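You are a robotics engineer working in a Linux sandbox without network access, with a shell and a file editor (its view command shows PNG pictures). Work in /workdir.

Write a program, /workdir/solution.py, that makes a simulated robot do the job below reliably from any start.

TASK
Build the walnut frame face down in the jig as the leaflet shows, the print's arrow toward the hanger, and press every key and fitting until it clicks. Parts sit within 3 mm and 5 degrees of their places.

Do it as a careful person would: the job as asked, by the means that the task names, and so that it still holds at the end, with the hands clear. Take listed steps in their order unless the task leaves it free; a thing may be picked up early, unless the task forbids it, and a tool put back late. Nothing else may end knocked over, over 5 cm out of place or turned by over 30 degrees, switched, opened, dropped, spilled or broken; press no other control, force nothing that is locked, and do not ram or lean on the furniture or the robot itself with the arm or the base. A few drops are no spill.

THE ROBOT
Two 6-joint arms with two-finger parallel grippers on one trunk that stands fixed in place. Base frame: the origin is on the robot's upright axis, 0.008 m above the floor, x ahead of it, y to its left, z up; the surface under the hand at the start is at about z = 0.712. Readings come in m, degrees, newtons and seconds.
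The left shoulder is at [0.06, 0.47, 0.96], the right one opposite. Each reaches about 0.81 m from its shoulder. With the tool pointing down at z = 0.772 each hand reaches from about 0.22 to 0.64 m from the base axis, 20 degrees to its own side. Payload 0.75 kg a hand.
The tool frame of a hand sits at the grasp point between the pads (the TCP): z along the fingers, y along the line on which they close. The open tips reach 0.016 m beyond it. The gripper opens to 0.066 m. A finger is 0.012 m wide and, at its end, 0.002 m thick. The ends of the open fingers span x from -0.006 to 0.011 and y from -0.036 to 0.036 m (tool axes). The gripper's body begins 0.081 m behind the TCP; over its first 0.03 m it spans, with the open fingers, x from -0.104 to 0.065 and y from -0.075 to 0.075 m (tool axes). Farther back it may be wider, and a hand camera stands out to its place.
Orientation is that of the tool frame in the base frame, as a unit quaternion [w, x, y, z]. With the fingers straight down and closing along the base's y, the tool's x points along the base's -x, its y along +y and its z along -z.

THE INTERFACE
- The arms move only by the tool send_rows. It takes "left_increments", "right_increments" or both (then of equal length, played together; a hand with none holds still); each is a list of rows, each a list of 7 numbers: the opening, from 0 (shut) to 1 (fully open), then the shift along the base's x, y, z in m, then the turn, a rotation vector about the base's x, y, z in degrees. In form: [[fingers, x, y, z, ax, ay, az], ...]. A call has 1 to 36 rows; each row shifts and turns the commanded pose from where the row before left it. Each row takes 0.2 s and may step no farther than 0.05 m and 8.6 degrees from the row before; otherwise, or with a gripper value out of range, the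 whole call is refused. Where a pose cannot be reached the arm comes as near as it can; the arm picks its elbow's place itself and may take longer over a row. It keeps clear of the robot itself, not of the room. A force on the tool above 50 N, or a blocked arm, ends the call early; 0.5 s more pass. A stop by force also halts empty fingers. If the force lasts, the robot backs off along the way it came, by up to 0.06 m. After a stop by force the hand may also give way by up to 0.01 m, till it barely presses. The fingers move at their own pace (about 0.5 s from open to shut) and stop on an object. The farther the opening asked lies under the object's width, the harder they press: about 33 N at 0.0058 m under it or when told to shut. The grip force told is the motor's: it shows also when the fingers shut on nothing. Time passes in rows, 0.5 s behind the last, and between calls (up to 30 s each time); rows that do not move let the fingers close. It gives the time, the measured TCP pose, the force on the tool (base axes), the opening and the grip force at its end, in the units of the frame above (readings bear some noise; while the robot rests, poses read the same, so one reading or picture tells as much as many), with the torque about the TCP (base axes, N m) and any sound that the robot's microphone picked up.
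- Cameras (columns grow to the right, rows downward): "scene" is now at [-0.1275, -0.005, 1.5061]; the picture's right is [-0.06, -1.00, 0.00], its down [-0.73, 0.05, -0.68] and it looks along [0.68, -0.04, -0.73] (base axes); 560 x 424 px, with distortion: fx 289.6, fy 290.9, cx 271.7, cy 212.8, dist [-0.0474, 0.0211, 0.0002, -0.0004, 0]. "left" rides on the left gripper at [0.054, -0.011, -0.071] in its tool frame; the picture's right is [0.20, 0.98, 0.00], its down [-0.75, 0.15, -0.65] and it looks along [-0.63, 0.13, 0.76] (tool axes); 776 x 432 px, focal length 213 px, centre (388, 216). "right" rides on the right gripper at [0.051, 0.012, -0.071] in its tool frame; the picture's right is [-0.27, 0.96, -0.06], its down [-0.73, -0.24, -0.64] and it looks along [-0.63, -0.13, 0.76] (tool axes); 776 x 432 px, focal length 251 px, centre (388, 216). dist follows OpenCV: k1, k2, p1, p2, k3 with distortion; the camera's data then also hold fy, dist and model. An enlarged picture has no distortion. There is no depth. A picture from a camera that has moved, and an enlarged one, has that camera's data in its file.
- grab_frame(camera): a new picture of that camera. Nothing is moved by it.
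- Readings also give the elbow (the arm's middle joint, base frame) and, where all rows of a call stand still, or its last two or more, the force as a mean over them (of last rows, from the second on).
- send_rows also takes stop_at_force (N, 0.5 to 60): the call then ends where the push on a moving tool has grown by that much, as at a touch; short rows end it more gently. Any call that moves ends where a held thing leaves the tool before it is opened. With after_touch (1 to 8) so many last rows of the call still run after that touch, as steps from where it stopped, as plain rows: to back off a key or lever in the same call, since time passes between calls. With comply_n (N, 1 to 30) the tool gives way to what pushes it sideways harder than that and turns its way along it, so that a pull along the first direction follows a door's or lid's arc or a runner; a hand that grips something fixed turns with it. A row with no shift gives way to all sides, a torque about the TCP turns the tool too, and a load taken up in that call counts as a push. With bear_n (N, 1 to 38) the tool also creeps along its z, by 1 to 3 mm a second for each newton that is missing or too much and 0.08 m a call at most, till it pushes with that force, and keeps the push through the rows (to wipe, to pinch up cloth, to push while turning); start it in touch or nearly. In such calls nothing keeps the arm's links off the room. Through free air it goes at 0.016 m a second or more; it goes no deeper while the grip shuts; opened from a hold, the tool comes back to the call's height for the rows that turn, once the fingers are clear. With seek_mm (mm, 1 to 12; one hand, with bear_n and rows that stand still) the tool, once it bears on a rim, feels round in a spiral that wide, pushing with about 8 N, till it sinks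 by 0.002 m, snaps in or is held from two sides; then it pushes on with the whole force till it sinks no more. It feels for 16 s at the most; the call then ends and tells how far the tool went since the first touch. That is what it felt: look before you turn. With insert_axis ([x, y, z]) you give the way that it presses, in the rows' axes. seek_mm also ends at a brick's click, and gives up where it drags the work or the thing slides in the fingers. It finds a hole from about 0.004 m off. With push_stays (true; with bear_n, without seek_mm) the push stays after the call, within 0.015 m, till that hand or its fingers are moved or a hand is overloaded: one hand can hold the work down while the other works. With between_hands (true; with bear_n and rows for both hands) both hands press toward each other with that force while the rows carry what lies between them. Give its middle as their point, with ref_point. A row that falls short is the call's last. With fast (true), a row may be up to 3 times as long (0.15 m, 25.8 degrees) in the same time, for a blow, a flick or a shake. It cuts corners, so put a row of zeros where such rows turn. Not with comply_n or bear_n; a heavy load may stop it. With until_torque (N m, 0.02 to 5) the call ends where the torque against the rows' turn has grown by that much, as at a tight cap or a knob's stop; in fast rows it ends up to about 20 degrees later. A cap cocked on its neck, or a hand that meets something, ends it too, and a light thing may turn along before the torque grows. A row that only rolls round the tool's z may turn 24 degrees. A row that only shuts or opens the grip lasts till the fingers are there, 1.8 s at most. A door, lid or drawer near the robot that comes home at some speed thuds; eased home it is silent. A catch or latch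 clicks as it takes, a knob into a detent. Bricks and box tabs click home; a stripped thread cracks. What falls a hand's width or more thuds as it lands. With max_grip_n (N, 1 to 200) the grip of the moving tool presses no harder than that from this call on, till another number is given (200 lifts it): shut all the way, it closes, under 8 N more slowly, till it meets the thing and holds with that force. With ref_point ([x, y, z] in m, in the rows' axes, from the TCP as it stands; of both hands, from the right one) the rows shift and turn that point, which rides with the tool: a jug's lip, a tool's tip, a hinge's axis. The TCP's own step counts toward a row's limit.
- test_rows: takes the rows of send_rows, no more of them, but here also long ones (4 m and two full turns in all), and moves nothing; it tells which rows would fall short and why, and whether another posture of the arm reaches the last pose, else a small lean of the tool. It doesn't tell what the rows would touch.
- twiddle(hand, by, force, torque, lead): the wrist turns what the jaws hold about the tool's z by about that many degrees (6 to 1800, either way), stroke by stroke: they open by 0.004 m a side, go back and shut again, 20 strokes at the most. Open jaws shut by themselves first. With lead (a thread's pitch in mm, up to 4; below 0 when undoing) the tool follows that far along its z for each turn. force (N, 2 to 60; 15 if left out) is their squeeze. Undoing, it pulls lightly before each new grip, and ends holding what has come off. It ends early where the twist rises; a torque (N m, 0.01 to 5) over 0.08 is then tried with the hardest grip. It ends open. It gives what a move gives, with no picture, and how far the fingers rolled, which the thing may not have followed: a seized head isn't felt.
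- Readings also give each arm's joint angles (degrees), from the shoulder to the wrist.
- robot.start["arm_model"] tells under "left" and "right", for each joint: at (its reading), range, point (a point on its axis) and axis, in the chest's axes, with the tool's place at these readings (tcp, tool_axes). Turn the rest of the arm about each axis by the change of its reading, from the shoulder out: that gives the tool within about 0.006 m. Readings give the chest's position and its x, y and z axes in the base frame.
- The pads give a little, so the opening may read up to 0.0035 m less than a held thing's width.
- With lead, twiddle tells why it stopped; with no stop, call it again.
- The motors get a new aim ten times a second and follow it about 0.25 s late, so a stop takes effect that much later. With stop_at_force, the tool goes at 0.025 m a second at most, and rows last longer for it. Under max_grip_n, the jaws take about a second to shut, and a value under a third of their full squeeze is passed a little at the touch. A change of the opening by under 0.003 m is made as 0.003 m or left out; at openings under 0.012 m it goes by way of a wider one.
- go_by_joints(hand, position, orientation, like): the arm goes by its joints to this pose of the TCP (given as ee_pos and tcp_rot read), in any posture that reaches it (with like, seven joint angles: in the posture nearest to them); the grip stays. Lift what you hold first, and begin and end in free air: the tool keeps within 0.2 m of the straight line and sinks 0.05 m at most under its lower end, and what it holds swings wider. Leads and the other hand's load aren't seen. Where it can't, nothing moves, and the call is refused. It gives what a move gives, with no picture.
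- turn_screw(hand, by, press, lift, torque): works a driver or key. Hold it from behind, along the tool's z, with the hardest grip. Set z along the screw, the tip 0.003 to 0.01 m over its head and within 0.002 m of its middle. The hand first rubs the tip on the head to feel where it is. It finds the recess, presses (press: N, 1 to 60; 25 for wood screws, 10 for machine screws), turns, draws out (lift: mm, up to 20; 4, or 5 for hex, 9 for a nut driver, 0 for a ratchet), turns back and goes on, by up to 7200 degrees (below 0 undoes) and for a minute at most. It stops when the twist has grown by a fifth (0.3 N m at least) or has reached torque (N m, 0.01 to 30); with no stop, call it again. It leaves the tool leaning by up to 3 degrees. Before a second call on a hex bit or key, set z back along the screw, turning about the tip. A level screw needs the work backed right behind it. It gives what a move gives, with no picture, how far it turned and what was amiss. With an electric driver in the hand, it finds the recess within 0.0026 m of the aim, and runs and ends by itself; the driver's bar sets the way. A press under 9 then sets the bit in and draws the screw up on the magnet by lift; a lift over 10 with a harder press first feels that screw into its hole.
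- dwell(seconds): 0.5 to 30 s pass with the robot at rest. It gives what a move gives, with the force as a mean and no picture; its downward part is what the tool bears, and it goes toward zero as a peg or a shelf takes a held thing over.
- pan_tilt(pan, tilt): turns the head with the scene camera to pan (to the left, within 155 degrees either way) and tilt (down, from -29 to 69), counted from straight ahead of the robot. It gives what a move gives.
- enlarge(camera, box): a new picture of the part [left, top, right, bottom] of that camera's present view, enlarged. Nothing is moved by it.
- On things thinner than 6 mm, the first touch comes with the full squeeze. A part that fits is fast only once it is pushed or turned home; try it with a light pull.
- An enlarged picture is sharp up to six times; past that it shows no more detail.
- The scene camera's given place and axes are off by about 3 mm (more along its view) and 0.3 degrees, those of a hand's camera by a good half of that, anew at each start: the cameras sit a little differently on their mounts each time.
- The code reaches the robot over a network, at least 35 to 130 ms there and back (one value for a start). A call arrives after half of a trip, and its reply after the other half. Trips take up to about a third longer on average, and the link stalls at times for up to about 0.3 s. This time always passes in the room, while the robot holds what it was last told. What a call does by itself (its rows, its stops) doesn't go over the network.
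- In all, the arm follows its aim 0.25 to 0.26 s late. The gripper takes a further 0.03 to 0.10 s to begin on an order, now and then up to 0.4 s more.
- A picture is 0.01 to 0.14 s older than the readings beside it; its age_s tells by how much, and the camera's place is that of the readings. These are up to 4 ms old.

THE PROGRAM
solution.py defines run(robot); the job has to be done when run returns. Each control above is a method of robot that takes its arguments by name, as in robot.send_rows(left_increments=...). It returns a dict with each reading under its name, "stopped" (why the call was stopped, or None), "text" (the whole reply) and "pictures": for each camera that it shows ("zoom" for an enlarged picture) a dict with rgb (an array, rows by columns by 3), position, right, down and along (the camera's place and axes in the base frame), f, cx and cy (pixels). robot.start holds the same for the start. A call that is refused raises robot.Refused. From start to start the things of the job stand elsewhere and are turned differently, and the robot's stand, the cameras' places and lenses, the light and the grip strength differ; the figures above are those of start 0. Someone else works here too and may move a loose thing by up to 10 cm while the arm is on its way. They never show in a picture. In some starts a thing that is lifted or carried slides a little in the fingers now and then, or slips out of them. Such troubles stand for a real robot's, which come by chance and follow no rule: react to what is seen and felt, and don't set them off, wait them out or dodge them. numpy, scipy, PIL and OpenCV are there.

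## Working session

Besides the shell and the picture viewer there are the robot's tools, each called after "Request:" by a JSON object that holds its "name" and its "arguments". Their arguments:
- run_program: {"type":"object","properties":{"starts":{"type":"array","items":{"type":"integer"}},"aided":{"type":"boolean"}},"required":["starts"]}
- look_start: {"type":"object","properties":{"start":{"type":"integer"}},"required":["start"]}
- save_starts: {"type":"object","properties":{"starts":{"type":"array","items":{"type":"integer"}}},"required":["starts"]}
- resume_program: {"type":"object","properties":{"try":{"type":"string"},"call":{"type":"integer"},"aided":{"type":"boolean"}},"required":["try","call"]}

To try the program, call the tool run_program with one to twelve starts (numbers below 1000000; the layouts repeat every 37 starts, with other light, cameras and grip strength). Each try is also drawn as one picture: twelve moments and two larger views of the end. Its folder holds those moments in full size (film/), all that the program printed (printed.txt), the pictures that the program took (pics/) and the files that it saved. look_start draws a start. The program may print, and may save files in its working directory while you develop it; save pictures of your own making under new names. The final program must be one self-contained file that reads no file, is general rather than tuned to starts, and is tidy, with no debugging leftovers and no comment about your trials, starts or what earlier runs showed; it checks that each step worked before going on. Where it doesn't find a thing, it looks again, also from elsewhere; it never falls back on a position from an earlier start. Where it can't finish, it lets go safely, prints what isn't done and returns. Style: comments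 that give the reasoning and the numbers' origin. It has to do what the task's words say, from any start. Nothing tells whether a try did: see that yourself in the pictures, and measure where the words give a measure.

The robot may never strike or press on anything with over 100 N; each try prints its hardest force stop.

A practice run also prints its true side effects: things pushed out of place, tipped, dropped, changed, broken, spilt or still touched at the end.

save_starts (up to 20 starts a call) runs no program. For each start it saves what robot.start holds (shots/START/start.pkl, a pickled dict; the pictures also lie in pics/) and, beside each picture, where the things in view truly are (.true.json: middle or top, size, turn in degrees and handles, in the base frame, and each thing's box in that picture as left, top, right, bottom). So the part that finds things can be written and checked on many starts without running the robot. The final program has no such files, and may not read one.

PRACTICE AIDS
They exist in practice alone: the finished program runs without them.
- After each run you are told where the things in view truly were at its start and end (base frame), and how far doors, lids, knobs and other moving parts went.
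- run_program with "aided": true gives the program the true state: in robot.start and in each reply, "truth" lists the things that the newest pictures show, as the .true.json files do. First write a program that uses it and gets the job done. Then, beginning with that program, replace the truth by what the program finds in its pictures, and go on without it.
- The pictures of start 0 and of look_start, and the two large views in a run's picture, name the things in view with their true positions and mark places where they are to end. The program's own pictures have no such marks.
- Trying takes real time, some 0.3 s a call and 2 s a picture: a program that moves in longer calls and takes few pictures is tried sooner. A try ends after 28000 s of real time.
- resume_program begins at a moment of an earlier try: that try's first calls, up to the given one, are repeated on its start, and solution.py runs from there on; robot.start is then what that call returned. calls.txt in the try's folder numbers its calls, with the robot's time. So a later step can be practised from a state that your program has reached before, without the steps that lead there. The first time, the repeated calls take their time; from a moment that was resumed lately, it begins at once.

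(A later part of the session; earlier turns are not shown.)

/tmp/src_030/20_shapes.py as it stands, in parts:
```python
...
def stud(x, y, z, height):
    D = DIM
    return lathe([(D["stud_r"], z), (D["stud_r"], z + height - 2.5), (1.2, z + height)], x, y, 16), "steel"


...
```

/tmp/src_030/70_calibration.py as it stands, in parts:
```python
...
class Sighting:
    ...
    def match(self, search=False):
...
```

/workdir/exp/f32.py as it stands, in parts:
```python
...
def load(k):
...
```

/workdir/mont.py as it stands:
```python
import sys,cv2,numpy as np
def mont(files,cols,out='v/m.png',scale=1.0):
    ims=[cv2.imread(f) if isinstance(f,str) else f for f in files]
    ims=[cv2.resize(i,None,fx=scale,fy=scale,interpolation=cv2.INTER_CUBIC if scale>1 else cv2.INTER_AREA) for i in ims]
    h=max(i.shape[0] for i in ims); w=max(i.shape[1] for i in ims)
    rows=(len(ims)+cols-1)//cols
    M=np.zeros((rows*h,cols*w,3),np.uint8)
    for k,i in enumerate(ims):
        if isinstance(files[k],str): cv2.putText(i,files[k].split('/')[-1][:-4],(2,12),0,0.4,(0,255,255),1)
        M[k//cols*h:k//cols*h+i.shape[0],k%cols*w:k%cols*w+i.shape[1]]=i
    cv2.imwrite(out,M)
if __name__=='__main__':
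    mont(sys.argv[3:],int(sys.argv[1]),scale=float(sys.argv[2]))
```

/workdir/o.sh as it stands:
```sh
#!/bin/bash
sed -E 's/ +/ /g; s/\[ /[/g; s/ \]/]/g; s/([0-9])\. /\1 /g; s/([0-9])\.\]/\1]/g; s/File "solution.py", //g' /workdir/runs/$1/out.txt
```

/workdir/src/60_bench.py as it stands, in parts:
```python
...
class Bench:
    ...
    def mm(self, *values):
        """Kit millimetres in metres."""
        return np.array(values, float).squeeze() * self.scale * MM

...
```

```bash
cd /workdir && cat src/75_grasps.py; sed -n 1,45p src/20_shapes.py; grep -n "mount\|print\|backing\|pane" src/20_shapes.py
```

```text
# ---------------------------------------------------------------------------------------------
# Grasps. The jig lies at the edge of both arms' reach, so the tool has to lean there, and a part
# must be taken with the lean that it will be set down with. The fingers always close level.
# ---------------------------------------------------------------------------------------------

# For each kind: the turns (degrees) that leave it the same; the twist that closing fingers take out;
# the places along it (mm); and the ways to span it: heading, width, the fingertips' y and z, and a cost.
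MOULDING = ((0,), 10, (0, 25, -25, 45, -45, 60, -60), [(h, *span) for h in (0, 180) for span in ((30, 15, 6.5, 0), (24, 12, 17, 2))])
HOLDS = {"long": MOULDING, "short": MOULDING,
         "key": ((0, 180), 34, (0,), ((0, 8.8, 0, 8.5, 0), (90, 13.6, 0, 8.5, 1.5))),
         "hanger": ((0,), 20, (0,), [(h, 44 if h % 180 else 12, 0, 5, h % 180 / 60) for h in (0, 90, 180, 270)]),
         "button": (range(0, 360, 15), 0, (0,), ((0, 24, 0, 5, 0),)),
         "buffer": (range(0, 360, 15), 0, (0,), ((0, 15, 0, 5, 0),))}
LEANS = (-40, -34, -27, -19, -10, 0, 10, 19, 27, 34, 40, 46)      # below 0, the camera is on the upper side


BITE = 12       # how far (mm) the fingers reach over a sheet's edge; the mount's border is 21 wide


class Grasp:
    """The tool's pose T in a part's frame, from its axes R and the fingertips' place."""

    def __init__(self, R, tip, width, cost, label=""):
        self.T, self.width, self.cost, self.label = pose(R, tip - R @ TIP), width, cost, label

    @functools.lru_cache(maxsize=64)
    def askew(self, twist, sway):
        pinch = shift(apply(self.T, TIP))
        return pinch @ turn(EZ * twist * DEG) @ turn(cross(self.T[:3, 1], EZ) * sway * DEG) @ inv(pinch) @ self.T


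def grasps_of(bench, kind):
    _, _, places, spans = HOLDS[kind]
    return [Grasp(tool_axes(heading, lean), bench.mm(along, y, z), bench.mm(width), cost + ((lean + 4) / 25) ** 2 + (along / 35) ** 2, (heading, lean, along, z))
            for (heading, width, y, z, cost), lean, along in itertools.product(spans, LEANS, places)]


def turning_grasps(bench, part):
    """About the part's middle and from all sides: two of them that lean opposite ways turn it over."""
    return [Grasp(R, part.shape.centre + depth * MM * R[:, 2], bench.mm(width), 2 - depth, (heading, lean, depth))
            for (heading, width, *_), lean, depth in itertools.product(HOLDS[part.kind][3], range(-180, 180, 15), (1, -1.5))
            for R in [tool_axes(heading, lean)]]


def sheet_grasps(bench, edge):
    """By its faces, at the top (1) or bottom (-1) edge; off the middle, to stay clear of the moulding's stud."""
    grasps = []
    for flip, slant, along in itertools.product((1, -1), (0, 15, -15, 30, -30), (25, -25)):
        y, z = flip * EZ, rot(EZ * slant * DEG) @ (-edge * EX)
        tip = bench.mm(edge * (DIM["sheet_x"] - BITE), along, DIM["sheet_z"] / 2)
        grasps.append(Grasp(np.c_[cross(y, z), y, z], tip, bench.mm(DIM["sheet_z"]), (slant / 25) ** 2, (flip, slant, along)))
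    return grasps


class Stance:
    """An arm's tool in a grasp of a part that is at place. The fingers may come at it askew by a twist and
    a sway (degrees), which they take out as they close."""

    def __init__(self, arm, grasp, part, place, cost, twist=0, sway=0):
        self.arm, self.grasp, self.part, self.place, self.T = arm, grasp, part, place, place @ grasp.askew(twist, sway)
        self.span = grasp.width + 0.012 * (abs(twist) + abs(sway)) * DEG        # a finger is 0.012 m wide
        # A stretched arm is soft and steers badly; at 0.606 m from the shoulder, the wrist is at its end.
        stretch = math.dist(self.T[:3, 3] - 0.2 * self.T[:3, 2], arm.chain.points[1])
        cost, possible = cost + grasp.cost + 2 * bool(twist) + (twist / 14) ** 2 + 3 * bool(sway), stretch < 0.598
        if part.kind in LOOSE:      # the fingers must point downward, and neither may pass over the part
            cost += (self.T[2, 1] / (10 * DEG)) ** 2
            possible = possible and self.T[2, 2] < -0.5 and grasp.width * abs(sway) * DEG < 6 * MM
        self.cost = cost + (max(0, stretch - 0.52) / 0.037) ** 2 if possible else math.inf

    def play(self):
        """How far each finger can stand off the part; 0 if the stance is not possible, with 6 mm of reach in hand."""
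        arm, q = self.arm, self.arm.reach(self.T)
        if q is None or abs(q[5]) > 152 * DEG or arm.reach(shift(6 * MM * unit(self.T[:3, 3] - arm.shoulder)) @ self.T) is None:
            return 0
        if arm.forearm_room(arm.chain.links(q)[1]) < 5 * MM or arm.deck_room(q) < 3 * MM:
            return 0
        for play, oversize, self.cramp in ((7 * MM, 5, 0), (3 * MM, 5, 1), (3 * MM, 0.5, 6)):
            hands = (hand_at(shift(h * EZ) @ self.T, self.span + 2 * play, oversize) for h in (0, 0.02))
            if all(arm.bench.room([hand], skip=[self.part]) > min(1.5, 1.5 * oversize) * MM for hand in hands):
                return play
        return 0


def stances(arms, grasps, part, places, skews=((0, 0),)):
    """For each arm and grasp, the stances within reach at these places (cost, pose), cheapest first."""
    places = [(cost, place @ turn(EZ * yaw * DEG)) for cost, place in places for yaw in HOLDS.get(part.kind, [(0,)])[0]]
    found = {}
    for arm, grasp in itertools.product(arms, grasps):
        options = (Stance(arm, grasp, part, place, cost, *skew) for cost, place in places for skew in skews)
        found[arm, grasp] = sorted((s for s in options if s.cost < math.inf), key=lambda s: s.cost)
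    return found


def best_pair(takes, leaves, limit=math.inf):
    """(cost, stance, stance) for taking and leaving with one arm and grasp; only (limit,) if none costs less."""
    best = (limit,)
    both = [(a, leaves[key]) for key, a in takes.items() if a and leaves.get(key)]
    for firsts, seconds in sorted(both, key=lambda pair: pair[0][0].cost + pair[1][0].cost):
        a = next((s for s in firsts if s.cost + seconds[0].cost < best[0] and s.play), None)
        b = a and next((s for s in seconds if s.cost + a.cost < best[0] and s.play), None)
        if b:
            best = min(best, (a.cost + b.cost + a.cramp + max(0, b.cramp - 1), a, b), key=lambda pair: pair[0])
    return best


def free_spots(bench, part, faces=(UPRIGHT,)):
    """Places (cost, pose) at which the part can rest for a while: on the empty jig, or on the table before it."""
    spots = [(x, y, -DIM["plate_z"]) for x in (-160, -190) for y in (0, 50, -50, 100, -100)]
    spots += [(x, y, -DIM["plate_z"]) for x in (-120, -60, -170) for y in (210, -210, 280, -280, 350, -350)]
    if part.kind in ("long", "short"):
        spots = [(x, y, 0) for x in (-20, 0) for y in (0, 25, -25)] + spots
    yaws = (45, 135, 0, 90) if part.kind == "key" else range(0, 360, 360 if part.kind in ROUND else 30)
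    turns = [turn(EZ * yaw * DEG) @ resting(part.shape, face) for face in faces for yaw in (yaws if face == UPRIGHT else range(45, 360, 90))]
    places = []
    for spot, T in itertools.product(spots, turns):
        T = bench.jig.T @ shift(bench.mm(*spot)) @ T
        there, lifted = part.at(T), part.at(shift(8 * MM * EZ) @ T)
        clear = lifted.gap(bench.jig) > 7 * MM and all(there.gap(b) > 0.012 for b in bench.bodies if b not in (part, bench.jig))
        if clear and bench.on_table(apply(T, part.shape.corners), 0.012).all():
            places.append((0.2 * len(places) / len(turns), T))      # they come in the order of preference
    return places


def flipped(shape):
    """The turn that stands a shape on its head; a key is the same either way up."""
    return shift(shape.centre) @ turn(EX * math.pi) @ shift(-shape.centre)


def as_held(arm, places):
    """The best stance, or None, in which the arm can bring its load to one of these places without a new grasp."""
    tool = inv(arm.held.T)
    options = stances([arm], [Grasp(tool[:3, :3], apply(tool, TIP), arm.width, 0)], arm.held, places)
    return (*best_pair(options, options), None)[1]


def next_leg(arms, part, places):
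    """How to take the part and where to carry it: to one of its places, or else to a spot from which another
    grasp or the other arm can. Returns the cost, the stances to take and to leave it, and whether it is then there."""
    bench, twist = arms[0].bench, HOLDS[part.kind][1]
    tipped, usual = tilt_of(part.T) > 45 * DEG, grasps_of(bench, part.kind)
    grasps = usual + turning_grasps(bench, part) * tipped
    skews = list(itertools.product({0, twist / 2, -twist / 2, twist, -twist}, (0, 10, -10, 20, -20)))
    takes = stances(arms, grasps, part, [(0, part.T)] + [(0, part.T @ flipped(part.shape))] * (tipped and part.kind == "key"), skews)
    leaves = stances(arms, usual, part, places)
    least = [best_pair(s, s)[0] / 2 for s in (takes, leaves)]
    best, stops = (*best_pair(takes, leaves), True), []
    for cost, spot in free_spots(bench, part, (UPRIGHT, *FACES[part.kind] * tipped)):
        detour = 4 + cost       # the cost of a second grasp
        if best[0] <= sum(least) + detour:
            return best
        stops.append(stances(arms, grasps, part, [(0, spot)]))
        first = best_pair(takes, stops[-1], best[0] - detour - least[1])
        second = best_pair(stops[-1], leaves, best[0] - detour - first[0]) if first[1:] else ()
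        if second[1:]:
            best = (first[0] + second[0] + detour, *first[1:], False)
    if best[0] == math.inf:     # then by way of two spots
        lasts = [stop for stop in stops if best_pair(stop, leaves)[1:]]
        for stop in stops:
            first = best_pair(takes, stop, best[0] - 20)
            if first[1:] and any(best_pair(stop, last)[1:] for last in lasts):
                best = (first[0] + 20, *first[1:], False)
    return best

# ---------------------------------------------------------------------------------------------
# The kit. Sizes are in mm for a 228 x 178 mm frame, taken from enlarged pictures of the parts.
# The whole kit is larger or smaller by one common scale, which is measured at run time.
# ---------------------------------------------------------------------------------------------

# Typical colours. Only the direction of the colour step across an edge is relied on.
COLOURS = {"table": (88, 116, 105), "ply": (185, 155, 110), "steel": (175, 170, 165),
           "walnut": (160, 118, 108), "brass": (170, 138, 35), "black": (36, 36, 38),
           "white": (205, 205, 200), "card": (200, 195, 175), "board": (170, 148, 108),
           "glass": (120, 150, 140), "finger": (22, 22, 22), "unknown": (100, 100, 100)}
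MATERIALS = list(COLOURS)

DIM = dict(plate_x=120, plate_y=145, plate_z=17.6, stop_x=90.2, stop_y=115.2, stop_w=12.7, stop_l=40, stop_z=12,
           long=228, short=178, width=30, top=24, ledge=11.8, height=24, notch_at=16.8, notch_a=2.9, notch_b=5.1,
           notch_d=7.9, stud_at=17, stud_r=2.2, stud_z=8, key_l=6.8, key_a=2.5, key_b=4.4, key_z=14,
           button_r=12, button_z=12, buffer_r=7.5, buffer_t=5, buffer_m=11, buffer_z=13.5,
           boss_at=16, boss_r=6, boss_z=11, bar_lo=9, bar_hi=10.8, bar_w=5.9, tooth=2.5,
           sheet_x=64, sheet_y=89, sheet_z=3, pane_z=2.5, window_x=43, window_y=68, hanger_x=30, buffer_x=-34, buffer_y=59,
           rack_x=78, rack_y=75, rack_z=8, rail_in=2, rail_out=10, rail_z=26, slot=40,
           tip_a=-1.1, tip_b=8.8, tip_z=16, tip_t=1.7, root_a=-24.6, root_b=21.7, root_t=31.6, root_in=6.4, tip_in=0)


def box(x, y, z):
    return np.array(list(itertools.product(x, y, z)), float)


def prism(outline, z0, z1):
    return np.array([(x, y, z) for z in (z0, z1) for x, y in outline], float)


def lathe(profile, x=0.0, y=0.0, sides=28):
    a = np.arange(sides) * 2 * math.pi / sides
    return np.array([(x + r * c, y + r * s, z) for r, z in profile for c, s in zip(np.cos(a), np.sin(a))])


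def stud(x, y, z, height):
    D = DIM
    return lathe([(D["stud_r"], z), (D["stud_r"], z + height - 2.5), (1.2, z + height)], x, y, 16), "steel"


def jig_pieces():
    """Origin in the middle of the plate's top; the long sides run along y."""
    D = DIM
    pieces = [(box((-D["plate_x"], D["plate_x"]), (-D["plate_y"], D["plate_y"]), (-D["plate_z"], 0)), "ply")]
19:           sheet_x=64, sheet_y=89, sheet_z=3, pane_z=2.5, window_x=43, window_y=68, hanger_x=30, buffer_x=-34, buffer_y=59,
92:    x, y, z = D["sheet_x"], D["sheet_y"], (0, D["pane_z" if kind == "pane" else "sheet_z"])
93:    if kind == "mount":
96:    pieces = [(box((-x, x), (-y, y), z), {"pane": "glass", "print": "white", "backing": "board"}[kind])]
97:    if kind == "backing":
```

```bash
cd /workdir && for s in 57 61; do echo == $s; ./o.sh 032_start$s | grep -vE " look | lower |PRESS|saved" | sed -n '/STEP 12/,/STEP 17/p' | cut -c1-170; done; cat exp/tr.py
```

```text
== 57
[390 739s] STEP 12 laying the pane
[390 739s] plan ((-1, 0, 25), 0.0, 180) ((-1, 0, 25), 0.0, 120)
[396 751s] pinch 1.7999999999999998 21.2
[397 753s] lifted [0.6 -0.1 -4.5]
[400 762s] watch (np.float64(0.9852941176470589), 136) [0.91 0.46 0.15 -0.18 0.22 -0.01]
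[404 769s] edge [0.62 -0.32 0.8 0.26 0.22 0.12] [0.2 -4.9 2.2]
[405 770s] watch (np.float64(1.0), 162) [0.27 -0.49 0.16 0.78 -0.18 0.11]
[407 775s] down [0.76 -0.7 -0.57 0.25 0.27 0.05] [-1.3 -1.3 -2.1]
[415 785s] pushed [0.63 -1.03 -0.83 -0.11 0.12 -0.21] [-2.3 -5 2.8]
[417 787s] STEP 13 bedding the pane
[423 800s] feel 42 62 [1.38 0.84 -1.04 -0.55 -0.03 0.1] [5.9 -7.6 2.7]
[429 815s] feel -46 -40 [-0.91 -1.66 -1.27 0.42 0 -0.08] [-0.5 -2 8]
[429 815s] STEP 14 laying the mount
[429 815s] plan ((-1, 0, 25), 0.0, 180) ((-1, 0, 25), 0.0, 120)
[434 823s] pinch 2.0999999999999996 21.3
[435 826s] lifted [-0.5 0.5 -4.1]
[438 835s] watch (np.float64(0.8), 285) [-2.02 0.4 -0.3 0.01 0.12 0.02]
[442 842s] edge [-0.8 0.7 1.22 0.16 0.24 -0.03] [-0.9 -3.5 2.9]
[443 843s] watch (np.float64(0.897196261682243), 321) [0.31 -1.03 1.72 1.25 -0.08 -0.03]
[445 849s] down [-1.16 1.35 -0.69 0.24 0.2 -0.3] [-1.5 -2.4 -1.7]
[451 864s] pushed [-0.05 0.75 1.3 0.25 -0.17 -0.41] [-2 -3.8 2.4]
[453 867s] STEP 15 bedding the mount
[459 879s] feel 42 62 [-1.28 1.41 -2.6 -0.33 -0 -0.06] [4.9 -5.4 -0.5]
[465 892s] feel -46 -40 [0.52 2.68 1.63 0.65 -0.32 0.29] [-3.7 -6.1 5.6]
[465 892s] STEP 16 laying the print
[465 892s] plan ((1, 0, 25), 0.0, 180) ((1, 0, 25), 0.0, 90) ((1, 0, 25), 0.0, 90) ((1, 0, 25), 0.0, 120)
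[470 902s] pinch 2.8 21.3
[471 905s] lifted [-0.5 -0.3 -3.9]
[474 923s] watch (np.float64(0.9662447257383966), 237) [2.11 -0.74 1.56 0.81 0.04 -0.27]
[478 929s] pinch 2.8 20.7
[485 960s] watch (np.float64(0.8988095238095238), 168) [0.26 -0.96 -0.42 0.62 -0.08 0.05]
[487 965s] edge [-1.14 -0.15 -0.72 0.16 0.13 -0.2] [0.6 -4.2 -3]
[488 966s] watch (np.float64(0.934010152284264), 197) [0.13 -0.01 0.57 -0.16 -0.04 -0.13]
[490 977s] down [0.18 -0.8 0.12 -0.08 0.26 0.03] [-3 6.4 4.7]
[497 995s] pushed [3.64 0.12 0 -0.16 -0.24 0.18] [-3.6 6.2 3.7]
[499 999s] STEP 17 bedding the print
== 61
[376 696s] STEP 12 laying the pane
[376 696s] plan ((-1, 0, 25), 0.0, 180) ((-1, 0, 25), 0.0, 120)
[382 709s] pinch 1.7 24.6
[383 713s] lifted [0 0.2 -3.8]
[386 722s] watch (np.float64(0.9875), 80) [-0.79 -0.02 -0.72 0.2 0.21 -0.18]
[390 728s] edge [0.64 -0.44 0.32 -0.25 -0.06 0.34] [-2.1 -3.7 2.2]
[391 729s] watch (np.float64(1.0), 98) [-0.04 0.07 0.28 0.16 0.1 -0.17]
[393 734s] down [1.69 -0.27 -0.94 -0.02 -0.09 0.39] [-3.4 -5.8 1.7]
[400 743s] pushed [2.87 -2.18 1.29 -0.16 -0.31 -0.08] [-5.9 -6.5 3.7]
[402 746s] STEP 13 bedding the pane
[408 760s] feel 42 62 [1.49 -1.17 -1.26 -0.04 -0.09 0.01] [-10.1 8.9 7.5]
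[414 773s] feel -46 -40 [0.42 -1.14 -1.08 -0.06 -0.29 -0.3] [-3.1 -2 4.6]
[414 773s] STEP 14 laying the mount
[414 773s] plan ((-1, 0, 25), 0.0, 180) ((-1, 0, 25), 0.0, 120)
[419 780s] pinch 2.0 25.2
[420 784s] lifted [0.3 0.7 -3.7]
[423 794s] watch (np.float64(0.7828282828282829), 198) [4.69 -0.58 -1.24 0.81 3.92 -0.33]
[425 799s] edge [1.32 1.6 2.42 0.37 -0.28 0.19] [-1.3 -3.3 1.8]
[426 800s] watch (np.float64(0.8235294117647058), 238) [-0.77 -1.58 4.67 1.18 0.1 0.26]
[428 810s] down [1 0.65 -1.31 0.17 -0.4 -0.06] [-4 -4.8 2.7]
[436 833s] pushed [0.53 -1.94 -4.99 0.31 0.48 -0.49] [-5.9 -5.1 8.6]
[438 840s] STEP 15 bedding the mount
[444 856s] feel 42 62 [4.9 -0.32 1.2 -0.52 -0.13 0.42] [-5.5 4.4 5.2]
[450 870s] feel -46 -40 [0.8 0.92 2.03 0.24 -0.41 -0.2] [1.7 2 14.1]
[450 870s] STEP 16 laying the print
[450 870s] plan ((1, 0, 25), 0.8, 180) ((1, 0, 25), 0.0, 90) ((1, -15, 25), 0.4, 90) ((1, -15, 25), 0.4, 119)
[456 880s] pinch 2.9 24.8
[457 884s] lifted [-0.7 -0.1 -2.9]
[461 904s] watch (np.float64(0.9533898305084746), 236) [0.33 -0.93 -3.29 0.91 0.26 -0.56]
[464 909s] pinch 2.9 24.2
[471 937s] watch (np.float64(0.8450704225352113), 142) [0.64 -0.73 0.84 0.93 -0.15 -0.64]
[475 947s] edge [1.24 0.01 4.05 -0.24 -0.26 0.24] [1.7 -3.1 -2.6]
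[476 948s] watch (np.float64(0.9246575342465754), 146) [-0.17 0.83 0.14 -0.87 -0.01 0.01]
[478 959s] down [-0.64 -0 -0.63 -0.18 0.2 0.36] [-3.8 6.8 3.7]
[485 986s] >> stopped in row 5 (left hand): the held thing left the tool; the commanded pose is now the measured one None
[485 986s] TROUBLE the left arm was stopped: stopped in row 5 (left hand): the held thing left the tool; the commanded pose is now the measured one
[497 1000s] STEP 17 bedding the print
"""tr.py RUN a b name : truth of the thing nearest the active hand, with readings"""
import pickle,sys,numpy as np
np.set_printoptions(precision=1,suppress=True,linewidth=200)
L=pickle.load(open('/workdir/runs/%s/log.pkl'%sys.argv[1],'rb')); side='left'
for l in L:
    for s in('left','right'):
        if s+'_increments' in l['kw']: side=s
    if int(sys.argv[2])<=l['n']<=int(sys.argv[3]) and l['name']=='send_rows':
        r=l['r']; p=np.array(r[side+'_ee_pos']); T=[t for t in r.get('truth',[]) if sys.argv[4] in t['name']]
        t=min(T,key=lambda t:np.linalg.norm(np.array(t['centre'])-p)) if T else None
        print(l['n'],side[0],len(l['kw'][side+'_increments']),p*1e3,'w%.1f'%(r[side+'_grip_width']*1e3),'F',np.array(r[side+'_force']),t and (np.array(t['centre'])*1e3,t['yaw'],t.get('tilt')))
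```

```bash
cd /workdir && python3 exp/tr.py 032_start57 438 466 mount; python3 exp/tr.py 032_start61 423 450 mount; ls runs/032_start57/s044[3-9]* runs/032_start57/s045[0-3]* runs/032_start61/s042[6-9]* runs/032_start61/s043*; python3 mont.py 3 0.6 runs/032_start57/s044[3-9]* runs/032_start57/s045[0-3]* runs/032_start61/s042[6-9]* runs/032_start61/s043*
```

```text
439 r 2 [339.9 -82.1 824.3] w2.1 F [0.7 2.  1.3] (array([400., -58., 793.]), -96.0, 150)
440 r 2 [340.9 -81.4 824.4] w2.1 F [-1.2 -3.9  0.6] (array([401., -57., 793.]), -96.0, 150)
441 r 2 [340.4 -81.4 825.2] w2.1 F [-1.1 -4.4  2.2] (array([401., -57., 794.]), -96.0, 150)
442 r 9 [342.2 -80.1 810.5] w2.1 F [-0.9 -3.5  2.9] (array([403., -55., 781.]), -96.0, 151)
444 r 3 [341.7 -80.9 810.1] w26.9 F [-1.3 -2.4  2. ] (array([400., -56., 775.]), -96.0, 157)
445 r 8 [336.6 -79.1 779.5] w26.9 F [-1.5 -2.4 -1.7] (array([395., -54., 760.]), -94.0, 172)
447 r 11 [303.6 -70.2 775.6] w27.3 F [ 0.1 -1.5 -0.7] (array([386., -54., 772.]), -97.0, 173)
448 r 3 [303.3 -69.6 776.7] w0.0 F [ 0.   0.1 -2.2] (array([368., -49., 760.]), -96.0, 180)
449 r 3 [306.9 -72.6 775.8] w0.0 F [0.2 1.2 2.4] (array([368., -49., 760.]), -96.0, 180)
451 r 7 [334.8 -78.5 767.5] w0.0 F [-2.  -3.8  2.4] (array([376., -47., 760.]), -94.0, 180)
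453 r 8 [315.1 -75.5 785.9] w0.0 F [ 1.   5.5 -3.1] (array([374., -47., 760.]), -94.0, 180)
454 r 3 [318.9 -84.3 808.9] w0.0 F [ 2.7  5.1 -3.5] (array([374., -47., 760.]), -94.0, 180)
455 r 31 [ 245.  -578.8 1016.2] w66.1 F [0.7 0.6 2.2] (array([374., -47., 760.]), -94.0, 180)
456 l 32 [454.5  -2.6 790.4] w0.0 F [-4.4  4.8  2.2] (array([374., -47., 760.]), -94.0, 180)
457 l 4 [456.   -4.6 773.6] w0.0 F [ 1.3 -3.5  1.3] (array([374., -47., 760.]), -94.0, 180)
458 l 3 [456.   -6.2 775.1] w0.0 F [ 4.9 -5.4 -0.5] (array([374., -47., 760.]), -94.0, 180)
460 l 4 [455.8  -4.6 795.4] w0.0 F [-0.8  1.  -3.4] (array([374., -47., 760.]), -94.0, 180)
461 l 32 [ 253.5  581.3 1020.1] w66.1 F [ 0.2 -0.4  3.5] (array([374., -47., 760.]), -94.0, 180)
462 r 27 [360.7 -82.8 794.7] w0.0 F [0.5 2.1 1.9] (array([374., -47., 760.]), -94.0, 180)
463 r 5 [360.2 -88.5 773.9] w0.0 F [0.7 1.2 1.7] (array([374., -47., 760.]), -94.0, 180)
464 r 2 [359.9 -89.1 769. ] w0.0 F [-3.7 -6.1  5.6] (array([374., -47., 760.]), -94.0, 180)
466 r 4 [359.2 -92.4 792.6] w0.0 F [ 0.4 -0.6 -2.7] (array([374., -47., 760.]), -94.0, 180)
424 r 3 [472.3 -79.  844.9] w2.0 F [ 3.4  4.9 -4.8] (array([527., -60., 805.]), -91.0, 150)
425 r 10 [471.3 -80.1 827.2] w2.0 F [-1.3 -3.3  1.8] (array([526., -61., 788.]), -92.0, 151)
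427 r 3 [471.1 -80.  827.3] w27.0 F [-2.3 -4.1  3.1] (array([523., -61., 782.]), -92.0, 156)
428 r 9 [466.2 -83.2 792.3] w27.0 F [-4.  -4.8  2.7] (array([518., -62., 767.]), -91.0, 170)
430 r 10 [427.5 -80.4 788.6] w27.0 F [ 3.8  5.9 -4.5] (array([479., -61., 765.]), -92.0, 172)
431 r 3 [429.  -79.5 794.3] w9.0 F [ 3.2  5.6 -1.3] (array([486., -60., 771.]), -92.0, 167)
432 r 3 [437.  -78.5 792.6] w8.7 F [-6.2 -6.7  8.2] (array([494., -59., 770.]), -92.0, 168)
433 r 2 [437.4 -78.7 792.2] w8.7 F [-2.1  0.2  7. ] (array([495., -59., 770.]), -92.0, 168)
434 r 2 [437.  -79.  791.6] w8.7 F [0.6 2.2 8.5] (array([495., -59., 769.]), -92.0, 168)
436 r 8 [465.6 -80.4 786.1] w9.3 F [-5.9 -5.1  8.6] (array([524., -60., 766.]), -92.0, 171)
438 r 8 [448.  -82.7 799.6] w8.4 F [ 5.2  5.8 -1. ] (array([505., -62., 773.]), -92.0, 164)
439 r 3 [447.3 -83.9 823. ] w5.5 F [ 2.4  2.6 -1.3] (array([501., -62., 786.]), -91.0, 153)
440 r 32 [ 243.2 -581.2 1017.8] w66.1 F [-0.4 -0.3  3.3] (array([498., -61., 763.]), -90.0, 174)
441 l 33 [567.5   0.4 798.3] w0.0 F [-4.3  5.2  2.8] (array([498., -61., 763.]), -90.0, 174)
442 l 5 [567.    0.3 776.3] w0.0 F [ 1.9 -1.5  1.3] (array([498., -61., 763.]), -90.0, 174)
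443 l 2 [566.6   0.2 773. ] w0.0 F [-5.5  4.4  5.2] (array([498., -61., 763.]), -90.0, 174)
445 l 4 [565.5   1.2 789.2] w0.0 F [ 1.9 -2.2 -4.8] (array([498., -61., 763.]), -90.0, 174)
446 l 32 [ 246.8  581.5 1021.5] w65.8 F [ 0.5 -0.3  1.9] (array([498., -61., 763.]), -90.0, 174)
447 r 29 [ 489.  -101.3  796.6] w0.0 F [1.8 1.7 2.2] (array([498., -61., 763.]), -90.0, 174)
448 r 5 [ 488.2 -101.6  774. ] w0.0 F [1.5 1.6 2.5] (array([498., -61., 763.]), -90.0, 174)
449 r 2 [ 488.5 -101.9  770.4] w0.0 F [ 1.7  2.  14.1] (array([498., -61., 763.]), -90.0, 174)
runs/032_start57/s0443_101.jpg
runs/032_start57/s0446_102.jpg
runs/032_start57/s0450_103.jpg
runs/032_start57/s0452_104.jpg
runs/032_start61/s0426_106.jpg
runs/032_start61/s0429_107.jpg
runs/032_start61/s0435_108.jpg
runs/032_start61/s0437_109.jpg
```

View /workdir/v/m.png

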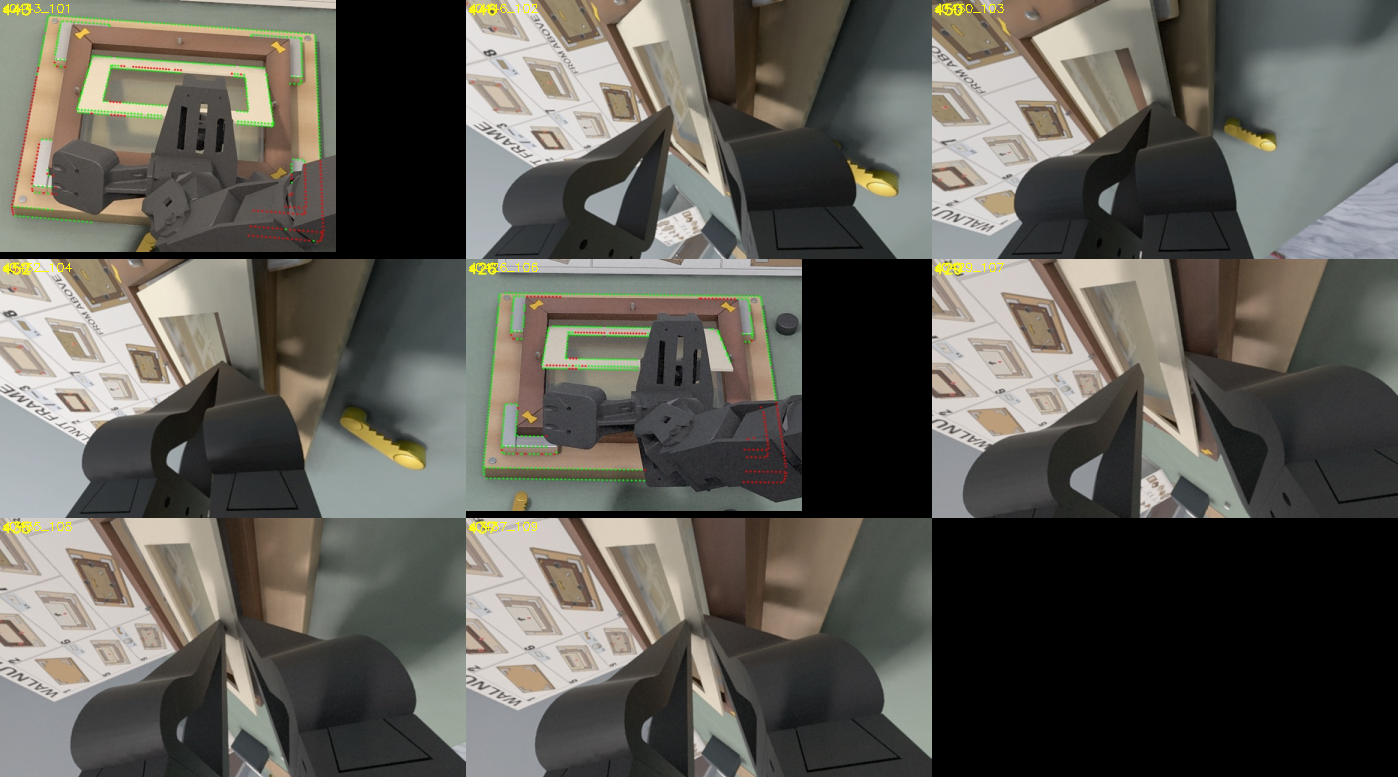

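```bash
cd /workdir
cat > exp/f43.py <<'EOF'
"""sheet release stats"""
import pickle,sys,re,numpy as np,glob
np.set_printoptions(precision=0,suppress=True,linewidth=200)
for d in sys.argv[1:]:
    L={l['n']:l for l in pickle.load(open(d+'/log.pkl','rb'))}; kind=None; ev={}
    for line in open(d+'/out.txt'):
        m=re.match(r'\[(\d+) \d+s\] +(\w+) ?(.*)',line)
        if not m: continue
        n=int(m[1])
        if m[2]=='STEP':
            if kind and 'down' in ev:
                def at(n):
                    for k in range(n,n-3,-1):
                        t=[t for t in L[k]['r'].get('truth',[]) if kind in t['name'] and 'rack' not in t['name']]
                        if t: return np.r_[np.array(t[0]['centre'])*1e3,t[0]['yaw'],min(t[0]['tilt'],180-t[0]['tilt'])]
                    return np.full(5,np.nan)
                e=at(ev['edge']); o=np.r_[e[:4],0]
                print(d[-7:],kind[:4],*[(at(k)-o)[[0,1,3,4]] for k in(ev['down']-1,ev['down'],ev['down']+2,n)])
            kind=next((k for k in('pane','mount','print','backing') if 'laying the '+k in line),None); ev={}
        if m[2] in('edge','down','pushed'): ev[m[2]]=n
EOF
python3 exp/f43.py runs/032_start* runs/030_start{4,5,13} | sed 's/\.//g; s/  */ /g' | sort -k2,2 -s
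```

```text
start38 back [-3 0 0 23] [-9 -1 0 7] [-11 -1 0 5] [1 1 0 0]
start46 back [-3 -1 0 23] [-5 -2 0 5] [-5 -2 0 5] [ 4 -1 0 0]
start49 back [-2 1 0 24] [-6 1 -1 6] [-6 1 -1 5] [4 0 0 0]
start52 back [-2 -1 0 25] [-9 0 0 5] [-11 0 0 5] [ 4 -1 0 0]
start55 back [-4 -1 0 23] [-7 -1 0 6] [-12 -1 1 5] [2 0 0 0]
start58 back [-2 0 0 23] [0 0 0 2] [0 0 0 2] [1 1 0 0]
start59 back [-2 0 0 23] [-2 0 -1 2] [-3 0 -1 2] [-1 0 0 0]
start60 back [-3 0 0 23] [-8 1 0 5] [-8 1 0 5] [2 0 0 0]
start61 back [-3 0 0 22] [-7 0 0 2] [-18 0 -1 1] [ 3 -3 -4 1]
_start4 back [-3 0 0 24] [-5 1 -1 5] [-5 1 0 5] [2 1 0 0]
_start5 back [-3 0 0 24] [-10 1 0 6] [-20 0 0 6] [4 0 0 0]
start13 back [-3 0 0 24] [-8 0 1 5] [-8 0 1 5] [3 1 0 0]
start38 moun [-3 -1 0 24] [-9 -2 0 9] [-11 -1 -1 8] [6 1 0 0]
start43 moun [-3 0 0 23] [-9 -1 -2 8] [-11 -2 -2 8] [2 0 0 0]
start46 moun [-3 0 0 24] [-9 -2 1 9] [-15 -3 0 9] [ 3 -1 0 0]
start49 moun [-4 0 0 23] [-10 0 0 9] [-11 1 0 8] [ 3 -1 0 0]
start52 moun [-3 1 0 25] [-7 1 0 9] [-9 2 -1 8] [8 1 0 0]
start55 moun [-3 0 0 21] [-8 1 -1 8] [-14 0 -1 8] [2 0 0 0]
start57 moun [-3 -1 0 23] [-8 1 2 8] [-17 1 -1 7] [-29 8 2 0]
start58 moun [-3 0 0 23] [-9 0 2 8] [-15 0 1 9] [5 2 0 0]
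start59 moun [-2 0 0 23] [0 2 1 4] [1 2 0 4] [6 2 0 0]
start60 moun [-3 0 0 24] [-3 1 1 8] [-3 1 1 8] [6 0 2 0]
start61 moun [-3 0 0 24] [-8 -1 1 10] [-47 0 0 8] [-21 -1 0 16]
_start4 moun [-3 0 0 23] [-7 0 1 8] [-12 0 0 8] [5 1 1 0]
_start5 moun [-3 0 0 22] [-9 -1 0 9] [-11 -1 0 8] [ 4 -1 0 0]
start13 moun [-3 0 0 23] [-6 1 1 9] [-7 1 1 8] [6 1 0 0]
start38 pane [-3 0 0 24] [-9 -1 0 10] [-12 -1 0 10] [5 1 0 0]
start43 pane [-2 0 0 24] [-3 1 0 10] [-3 0 0 9] [10 2 0 0]
start46 pane [-4 -1 -1 23] [-10 -2 1 10] [-14 -3 0 10] [3 0 1 0]
start49 pane [-3 0 0 24] [-6 1 1 10] [-6 1 1 9] [ 8 -1 0 0]
start52 pane [-3 -1 0 24] [-7 0 0 10] [-7 0 0 9] [ 8 -1 0 0]
start55 pane [-3 0 0 22] [-8 1 1 9] [-10 0 1 10] [6 1 0 0]
start57 pane [-3 -1 0 23] [-8 0 0 10] [-9 1 -1 10] [6 0 0 0]
start58 pane [-2 0 0 23] [-5 1 0 10] [-7 0 -1 9] [4 0 1 0]
start59 pane [-3 0 0 23] [-3 1 1 9] [-3 1 1 9] [6 3 0 0]
start60 pane [-3 -1 0 23] [-4 0 1 9] [-4 0 1 9] [6 1 0 0]
start61 pane [-4 0 0 24] [-10 0 -1 11] [-10 0 -1 10] [ 7 -1 0 0]
_start4 pane [-3 -1 0 23] [-7 -1 0 10] [-10 -1 -1 10] [ 6 -2 0 0]
_start5 pane [-3 0 0 23] [-6 0 1 9] [-5 0 1 9] [ 0 -1 0 6]
start13 pane [-3 0 0 22] [-7 0 -1 11] [-19 -1 -1 10] [1 2 0 9]
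start38 prin [-2 0 0 23] [-6 0 0 7] [-7 0 0 6] [4 2 0 0]
start43 prin [-2 0 0 22] [-5 -1 0 6] [-6 0 0 6] [5 2 0 0]
start46 prin [-2 -1 0 22] [-3 -1 -1 7] [-3 -1 -1 6] [ 3 -1 -1 3]
start49 prin [-3 1 0 22] [-7 1 0 7] [-7 1 0 6] [6 1 0 0]
start52 prin [-2 0 0 23] [-8 1 0 7] [-9 1 1 6] [4 1 1 0]
start55 prin [-2 0 0 23] [-8 0 1 7] [-9 0 1 6] [3 2 0 0]
start57 prin [ 1 0 1 23] [-1 0 0 0] [-15 4 1 11] [ 0 0 -1 10]
start58 prin [-2 0 0 21] [-3 0 -1 5] [-3 0 -1 3] [2 0 0 0]
start59 prin [-2 0 0 22] [-6 -1 0 6] [-6 -1 0 6] [2 2 0 0]
start60 prin [-2 0 -1 23] [-6 0 0 6] [-6 0 0 6] [4 0 0 0]
start61 prin [-2 0 -1 23] [-2 -1 -1 5] [-32 12 9 16] [ 1 -6 -3 2]
_start4 prin [-2 1 0 24] [-5 1 0 7] [-5 1 0 6] [6 2 0 0]
_start5 prin [-2 0 0 22] [-7 0 1 6] [-7 0 1 6] [4 2 0 0]
start13 prin [-2 1 0 22] [-6 0 0 6] [-6 0 0 6] [5 1 0 0]
```

```bash
cd /workdir && ./o.sh 032_start56 | grep -vE "PRESS|saved" | tail -32 | cut -c1-190; for s in 59 58; do echo == $s; ./o.sh 032_start$s | grep -E "TROUBLE|LOST|MOVED|AGAIN|found" | cut -c1-170 | head -12;  ./o.sh 032_start$s | grep -vE " look | lower |PRESS|saved|TROUBLE|line" | tail -7 | cut -c1-170; done
```

```text
[66 166s] found buffer [array([370.2 , 315.58, 726.54])]
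[66 166s] parts ['long', 'long', 'short', 'short', 'hanger', 'key', 'key', 'key', 'key', 'button', 'button', 'button', 'button', 'buffer', 'buffer'] 0.9999290479179873
[66 166s] STEP 0 laying the far moulding
[66 169s] take long left (0, -34, 60, 6.5) [635 401 736]
[68 176s] look l [-0.2 0.1 -0.3 0.1 0.1 -0] jig 0.76/17 | long 0.97/156 [-0.2 0.2 -0]
[70 177s] lower 1 [0 0.2 0.7 0.2 -0 -0] [-3.8 1.1 3.3]
[71 179s] width 29.8 of 30.0 20.8
[74 195s] hold 0.84 0 [0.13 0.2 0.5 0.04 0.47 -0.25]
[74 195s] look l [0.4 -0.1 -0.1 0.1 -0.2 0] jig 1.00/70 | long* 0.86/108 [0 -0 -0 0 0 -0]
[75 196s] lower 1 [1.7 -0.1 1.2 -0.2 0 0.2] [-8.3 5.7 0.8]
[77 199s] look l [-0.2 -0.1 0.3 0.1 0.1 -0] jig 0.98/61 | long* 0.84/103 [0.9 -0.1 -0.4 0 0 0.1]
[77 199s] ends [1.63 1.78] [3 1.65 -1 0.08 -0.41 -0.08] [-9.9 6 5.7]
[78 200s] final [-0.71 1.31 -1.26 0.22 -0.02 0.08] [-10.3 5.7 4.6]
[81 204s] look l [0.6 0.4 -0.3 -0 0.3 0.2] jig 0.97/151 | long 0.84/160 [-4.4 -0.9 0.1]
[81 204s] inward [23.92 23.7]
[83 205s] lower 1 [1 -0.6 -0.1 -0.1 -0.2 0.1] [-6.4 3.7 3.9]
[86 209s] look l [0.7 0.4 -0.5 -0.1 0.2 -0] jig 1.00/89 | long 0.38/174 [-8 -1.8 -2.7]
[86 209s] inward [2.68 13.54]
[88 211s] lower 1 [0.2 0 1.3 0.1 -0.2 -0.1] [-5.1 4.2 2.7]
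[91 215s] look l [0.4 -0.1 0 -0 0.1 0] jig 1.00/88 | long 0.19/175 [-4.7 -0.3 1.2]
[91 215s] inward [7.11 2.26]
[91 215s] LAID [-4.68 -0.3 0 0 0 1.22]
[91 215s] TROUBLE a moulding lies 5 mm and 1 degrees off its place
[101 234s] TROUBLE no hand can bring the long to its place
[109 252s] TROUBLE no hand can bring the long to its place
[117 280s] TROUBLE no hand can bring the long to its place
[125 302s] TROUBLE no hand can bring the long to its place
[133 320s] TROUBLE no hand can bring the long to its place
[133 320s] line 2149, in attempt line 1772, in lay_moulding line 1756, in fetch line 1748, in plan_leg <run_path>.Trouble: no hand can bring the long to its place
== 59
[71 170s] found key [array([693.8 , -220.49, 726.7])]
[108 221s] found button [array([196.03, 587.64, 725.77])]
[514 976s] TROUBLE no hand can bring the button to its place
[525 993s] TROUBLE no hand can bring the button to its place
[533 1000s] TROUBLE no hand can bring the button to its place
[541 1008s] TROUBLE no hand can bring the button to its place
[549 1016s] TROUBLE no hand can bring the button to its place
[557 1025s] TROUBLE no hand can bring the button to its place
[496 927s] watch (np.float64(0.9831460674157303), 178) [-0.44 0.5 1.57 -0.82 0.12 -0.09]
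[498 940s] down [-0 -0.84 -2.4 -0.51 0.66 0.11] [-5 4.1 7.9]
[504 957s] pushed [0.49 1.79 -2.76 0.01 0.22 0.45] [-3.7 2.2 4.5]
[506 961s] STEP 19 bedding the backing
[510 968s] feel 42 62 [0.19 -0.56 -1.23 -0.22 -0.23 -0.2] [-1 0.2 7.7]
[514 976s] feel -46 -40 [0.14 -1.68 -1.47 -0.4 0.13 -0.04] [-4.4 5.8 6.3]
[514 976s] STEP 20 setting the buttons on
== 58
[58 118s] MOVED long [360.49 170.29 735.46] [289.94 140.58 735.52]
[71 150s] found button [array([641.42, -303.73, 725.86])]
[526 1012s] AGAIN [(array([641.9 , -305.18, 725.64]), 1.6148995322240765)]
[532 1018s] AGAIN [(array([642.02, -304.9 , 725.66]), 0.7859592848279779)]
[538 1023s] AGAIN [(array([641.77, -304.97, 725.71]), 0.5158486795744458)]
[544 1028s] AGAIN [(array([641.92, -305.3 , 725.67]), 0.6330687408477865)]
[664 1219s] TROUBLE the fingers closed to 0 mm on the buffer
[675 1232s] TROUBLE no hand can bring the buffer to its place
[683 1241s] TROUBLE no hand can bring the buffer to its place
[691 1249s] TROUBLE no hand can bring the buffer to its place
[699 1257s] TROUBLE no hand can bring the buffer to its place
[707 1265s] TROUBLE no hand can bring the buffer to its place
[638 1183s] IN 2.5 [-1.98 0.27 -0.17 0.11 0.2 -0.62] [0.2 -0.9 1]
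[642 1187s] DROPPED [-1.11 0.4 2.25 0.05 0.39 0.31]
[642 1187s] STEP 27 pressing the buttons
[651 1197s] >> None snap
[655 1201s] HOME [-1.16 -0.22 0.5] 0.3786911115356978
[655 1201s] STEP 28 setting the buffers on
[655 1201s] take buffer left (0, -27, 0, 5) [594 111 727]
```

```bash
cd /workdir && python3 exp/tr.py 032_start56 78 91 "long m" | cut -c1-130; ./o.sh 032_start58 | sed -n '/STEP 28/,+6p' | cut -c1-170;  python3 exp/tr.py 032_start58 658 667 "u" | cut -c1-130; python3 mont.py 3 0.6 runs/032_start56/s008[16]* runs/032_start56/s0091* runs/032_start58/s066* runs/032_start58/s052[16]* runs/032_start59/s0108*
```

```text
78 l 2 [592.1  60.9 748.7] w29.8 F [-10.3   5.7   4.6] (array([594., -12., 750.]), 93.0, 16)
79 l 3 [592.1  61.  748.5] w40.8 F [-0.6  0.9 -0.5] (array([594., -12., 746.]), 93.0, 0)
80 l 6 [591.9  61.  794.8] w40.8 F [ 8.3 -5.1 -3.2] (array([594., -12., 746.]), 93.0, 0)
82 l 4 [563.3  59.9 766.2] w0.0 F [ 7.9 -5.  -3.3] (array([594., -12., 746.]), 93.0, 0)
83 l 4 [563.   60.6 744.7] w0.0 F [-6.4  3.7  3.9] (array([594., -12., 746.]), 93.0, 0)
84 l 9 [590.4  61.3 743.3] w0.0 F [1.2 1.4 2.7] (array([608., -10., 746.]), 87.0, 0)
85 l 6 [589.6  61.  787.5] w0.0 F [ 9.7 -6.3 -3.4] (array([608., -10., 746.]), 87.0, 0)
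87 l 3 [573.   61.1 764.7] w0.0 F [ 9.1 -5.3 -3.1] (array([608., -10., 746.]), 87.0, 0)
88 l 4 [573.7  60.3 743.7] w0.0 F [-5.1  4.2  2.7] (array([608., -10., 746.]), 87.0, 0)
89 l 7 [590.3  61.3 742.7] w0.0 F [ 6.2 -4.3 -1.3] (array([608., -10., 746.]), 87.0, 0)
90 l 6 [589.1  62.8 785.1] w0.0 F [ 9.5 -5.4 -3.2] (array([608., -10., 746.]), 87.0, 0)
[655 1201s] STEP 28 setting the buffers on
[655 1201s] take buffer left (0, -27, 0, 5) [594 111 727]
[659 1214s] look l [-0 -0.1 0.1 0 0 0] jig 0.00/0 | buffer 0.47/45 [0.1 0.7 -0.4]
[663 1218s] lower 3 [-0.6 -0.4 1.2 0.1 -0.3 -0.3] [-4 2.3 3.4]
[664 1219s] TROUBLE the fingers closed to 0 mm on the buffer
[675 1232s] TROUBLE no hand can bring the buffer to its place
[683 1241s] TROUBLE no hand can bring the buffer to its place
658 l 34 [587.9 105.6 770.2] w44.1 F [-2.1  1.7  1.4] (array([498., -29., 756.]), 91.0, 0)
660 l 2 [592.6 102.7 764.3] w28.8 F [-9.1  5.6  7.4] (array([498., -29., 756.]), 91.0, 0)
661 l 3 [596.8 103.7 749.4] w29.1 F [-3.5  1.8  4.6] (array([498., -29., 756.]), 91.0, 0)
662 l 2 [593.8 108.2 741.5] w29.1 F [-5.   1.8  4.4] (array([498., -29., 756.]), 91.0, 0)
663 l 2 [596.1 107.8 741.4] w28.8 F [-4.   2.3  3.4] (array([498., -29., 756.]), 91.0, 0)
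664 l 3 [596.5 107.8 741.6] w0.0 F [-2.2  0.5  0.9] (array([498., -29., 756.]), 91.0, 0)
665 l 5 [592.2 111.9 758.6] w0.0 F [ 7.4 -6.3 -3.4] (array([498., -29., 756.]), 91.0, 0)
666 l 3 [588.7 116.  772. ] w0.0 F [ 7.3 -7.  -3.5] (array([425.,  64., 770.]), 133.0, 0)
667 l 33 [ 255.9  589.5 1021.4] w66.0 F [-0.2 -0.1  2.1] (array([425.,  64., 770.]), 133.0, 0)[ WARN:0@0.015] global loadsave.cpp:275 findDecoder imread_('runs/032_start58/s066*'): can't open/read file: check file path/integrity
Traceback (most recent call last):
  File "/workdir/mont.py", line 13, in <module>
    mont(sys.argv[3:],int(sys.argv[1]),scale=float(sys.argv[2]))
    ~~~~^^^^^^^^^^^^^^^^^^^^^^^^^^^^^^^^^^^^^^^^^^^^^^^^^^^^^^^^
  File "/workdir/mont.py", line 4, in mont
    ims=[cv2.resize(i,None,fx=scale,fy=scale,interpolation=cv2.INTER_CUBIC if scale>1 else cv2.INTER_AREA) for i in ims]
         ~~~~~~~~~~^^^^^^^^^^^^^^^^^^^^^^^^^^^^^^^^^^^^^^^^^^^^^^^^^^^^^^^^^^^^^^^^^^^^^^^^^^^^^^^^^^^^^^^
cv2.error: OpenCV(4.12.0) /io/opencv/modules/imgproc/src/resize.cpp:4208: error: (-215:Assertion failed) !ssize.empty() in function 'resize'
```

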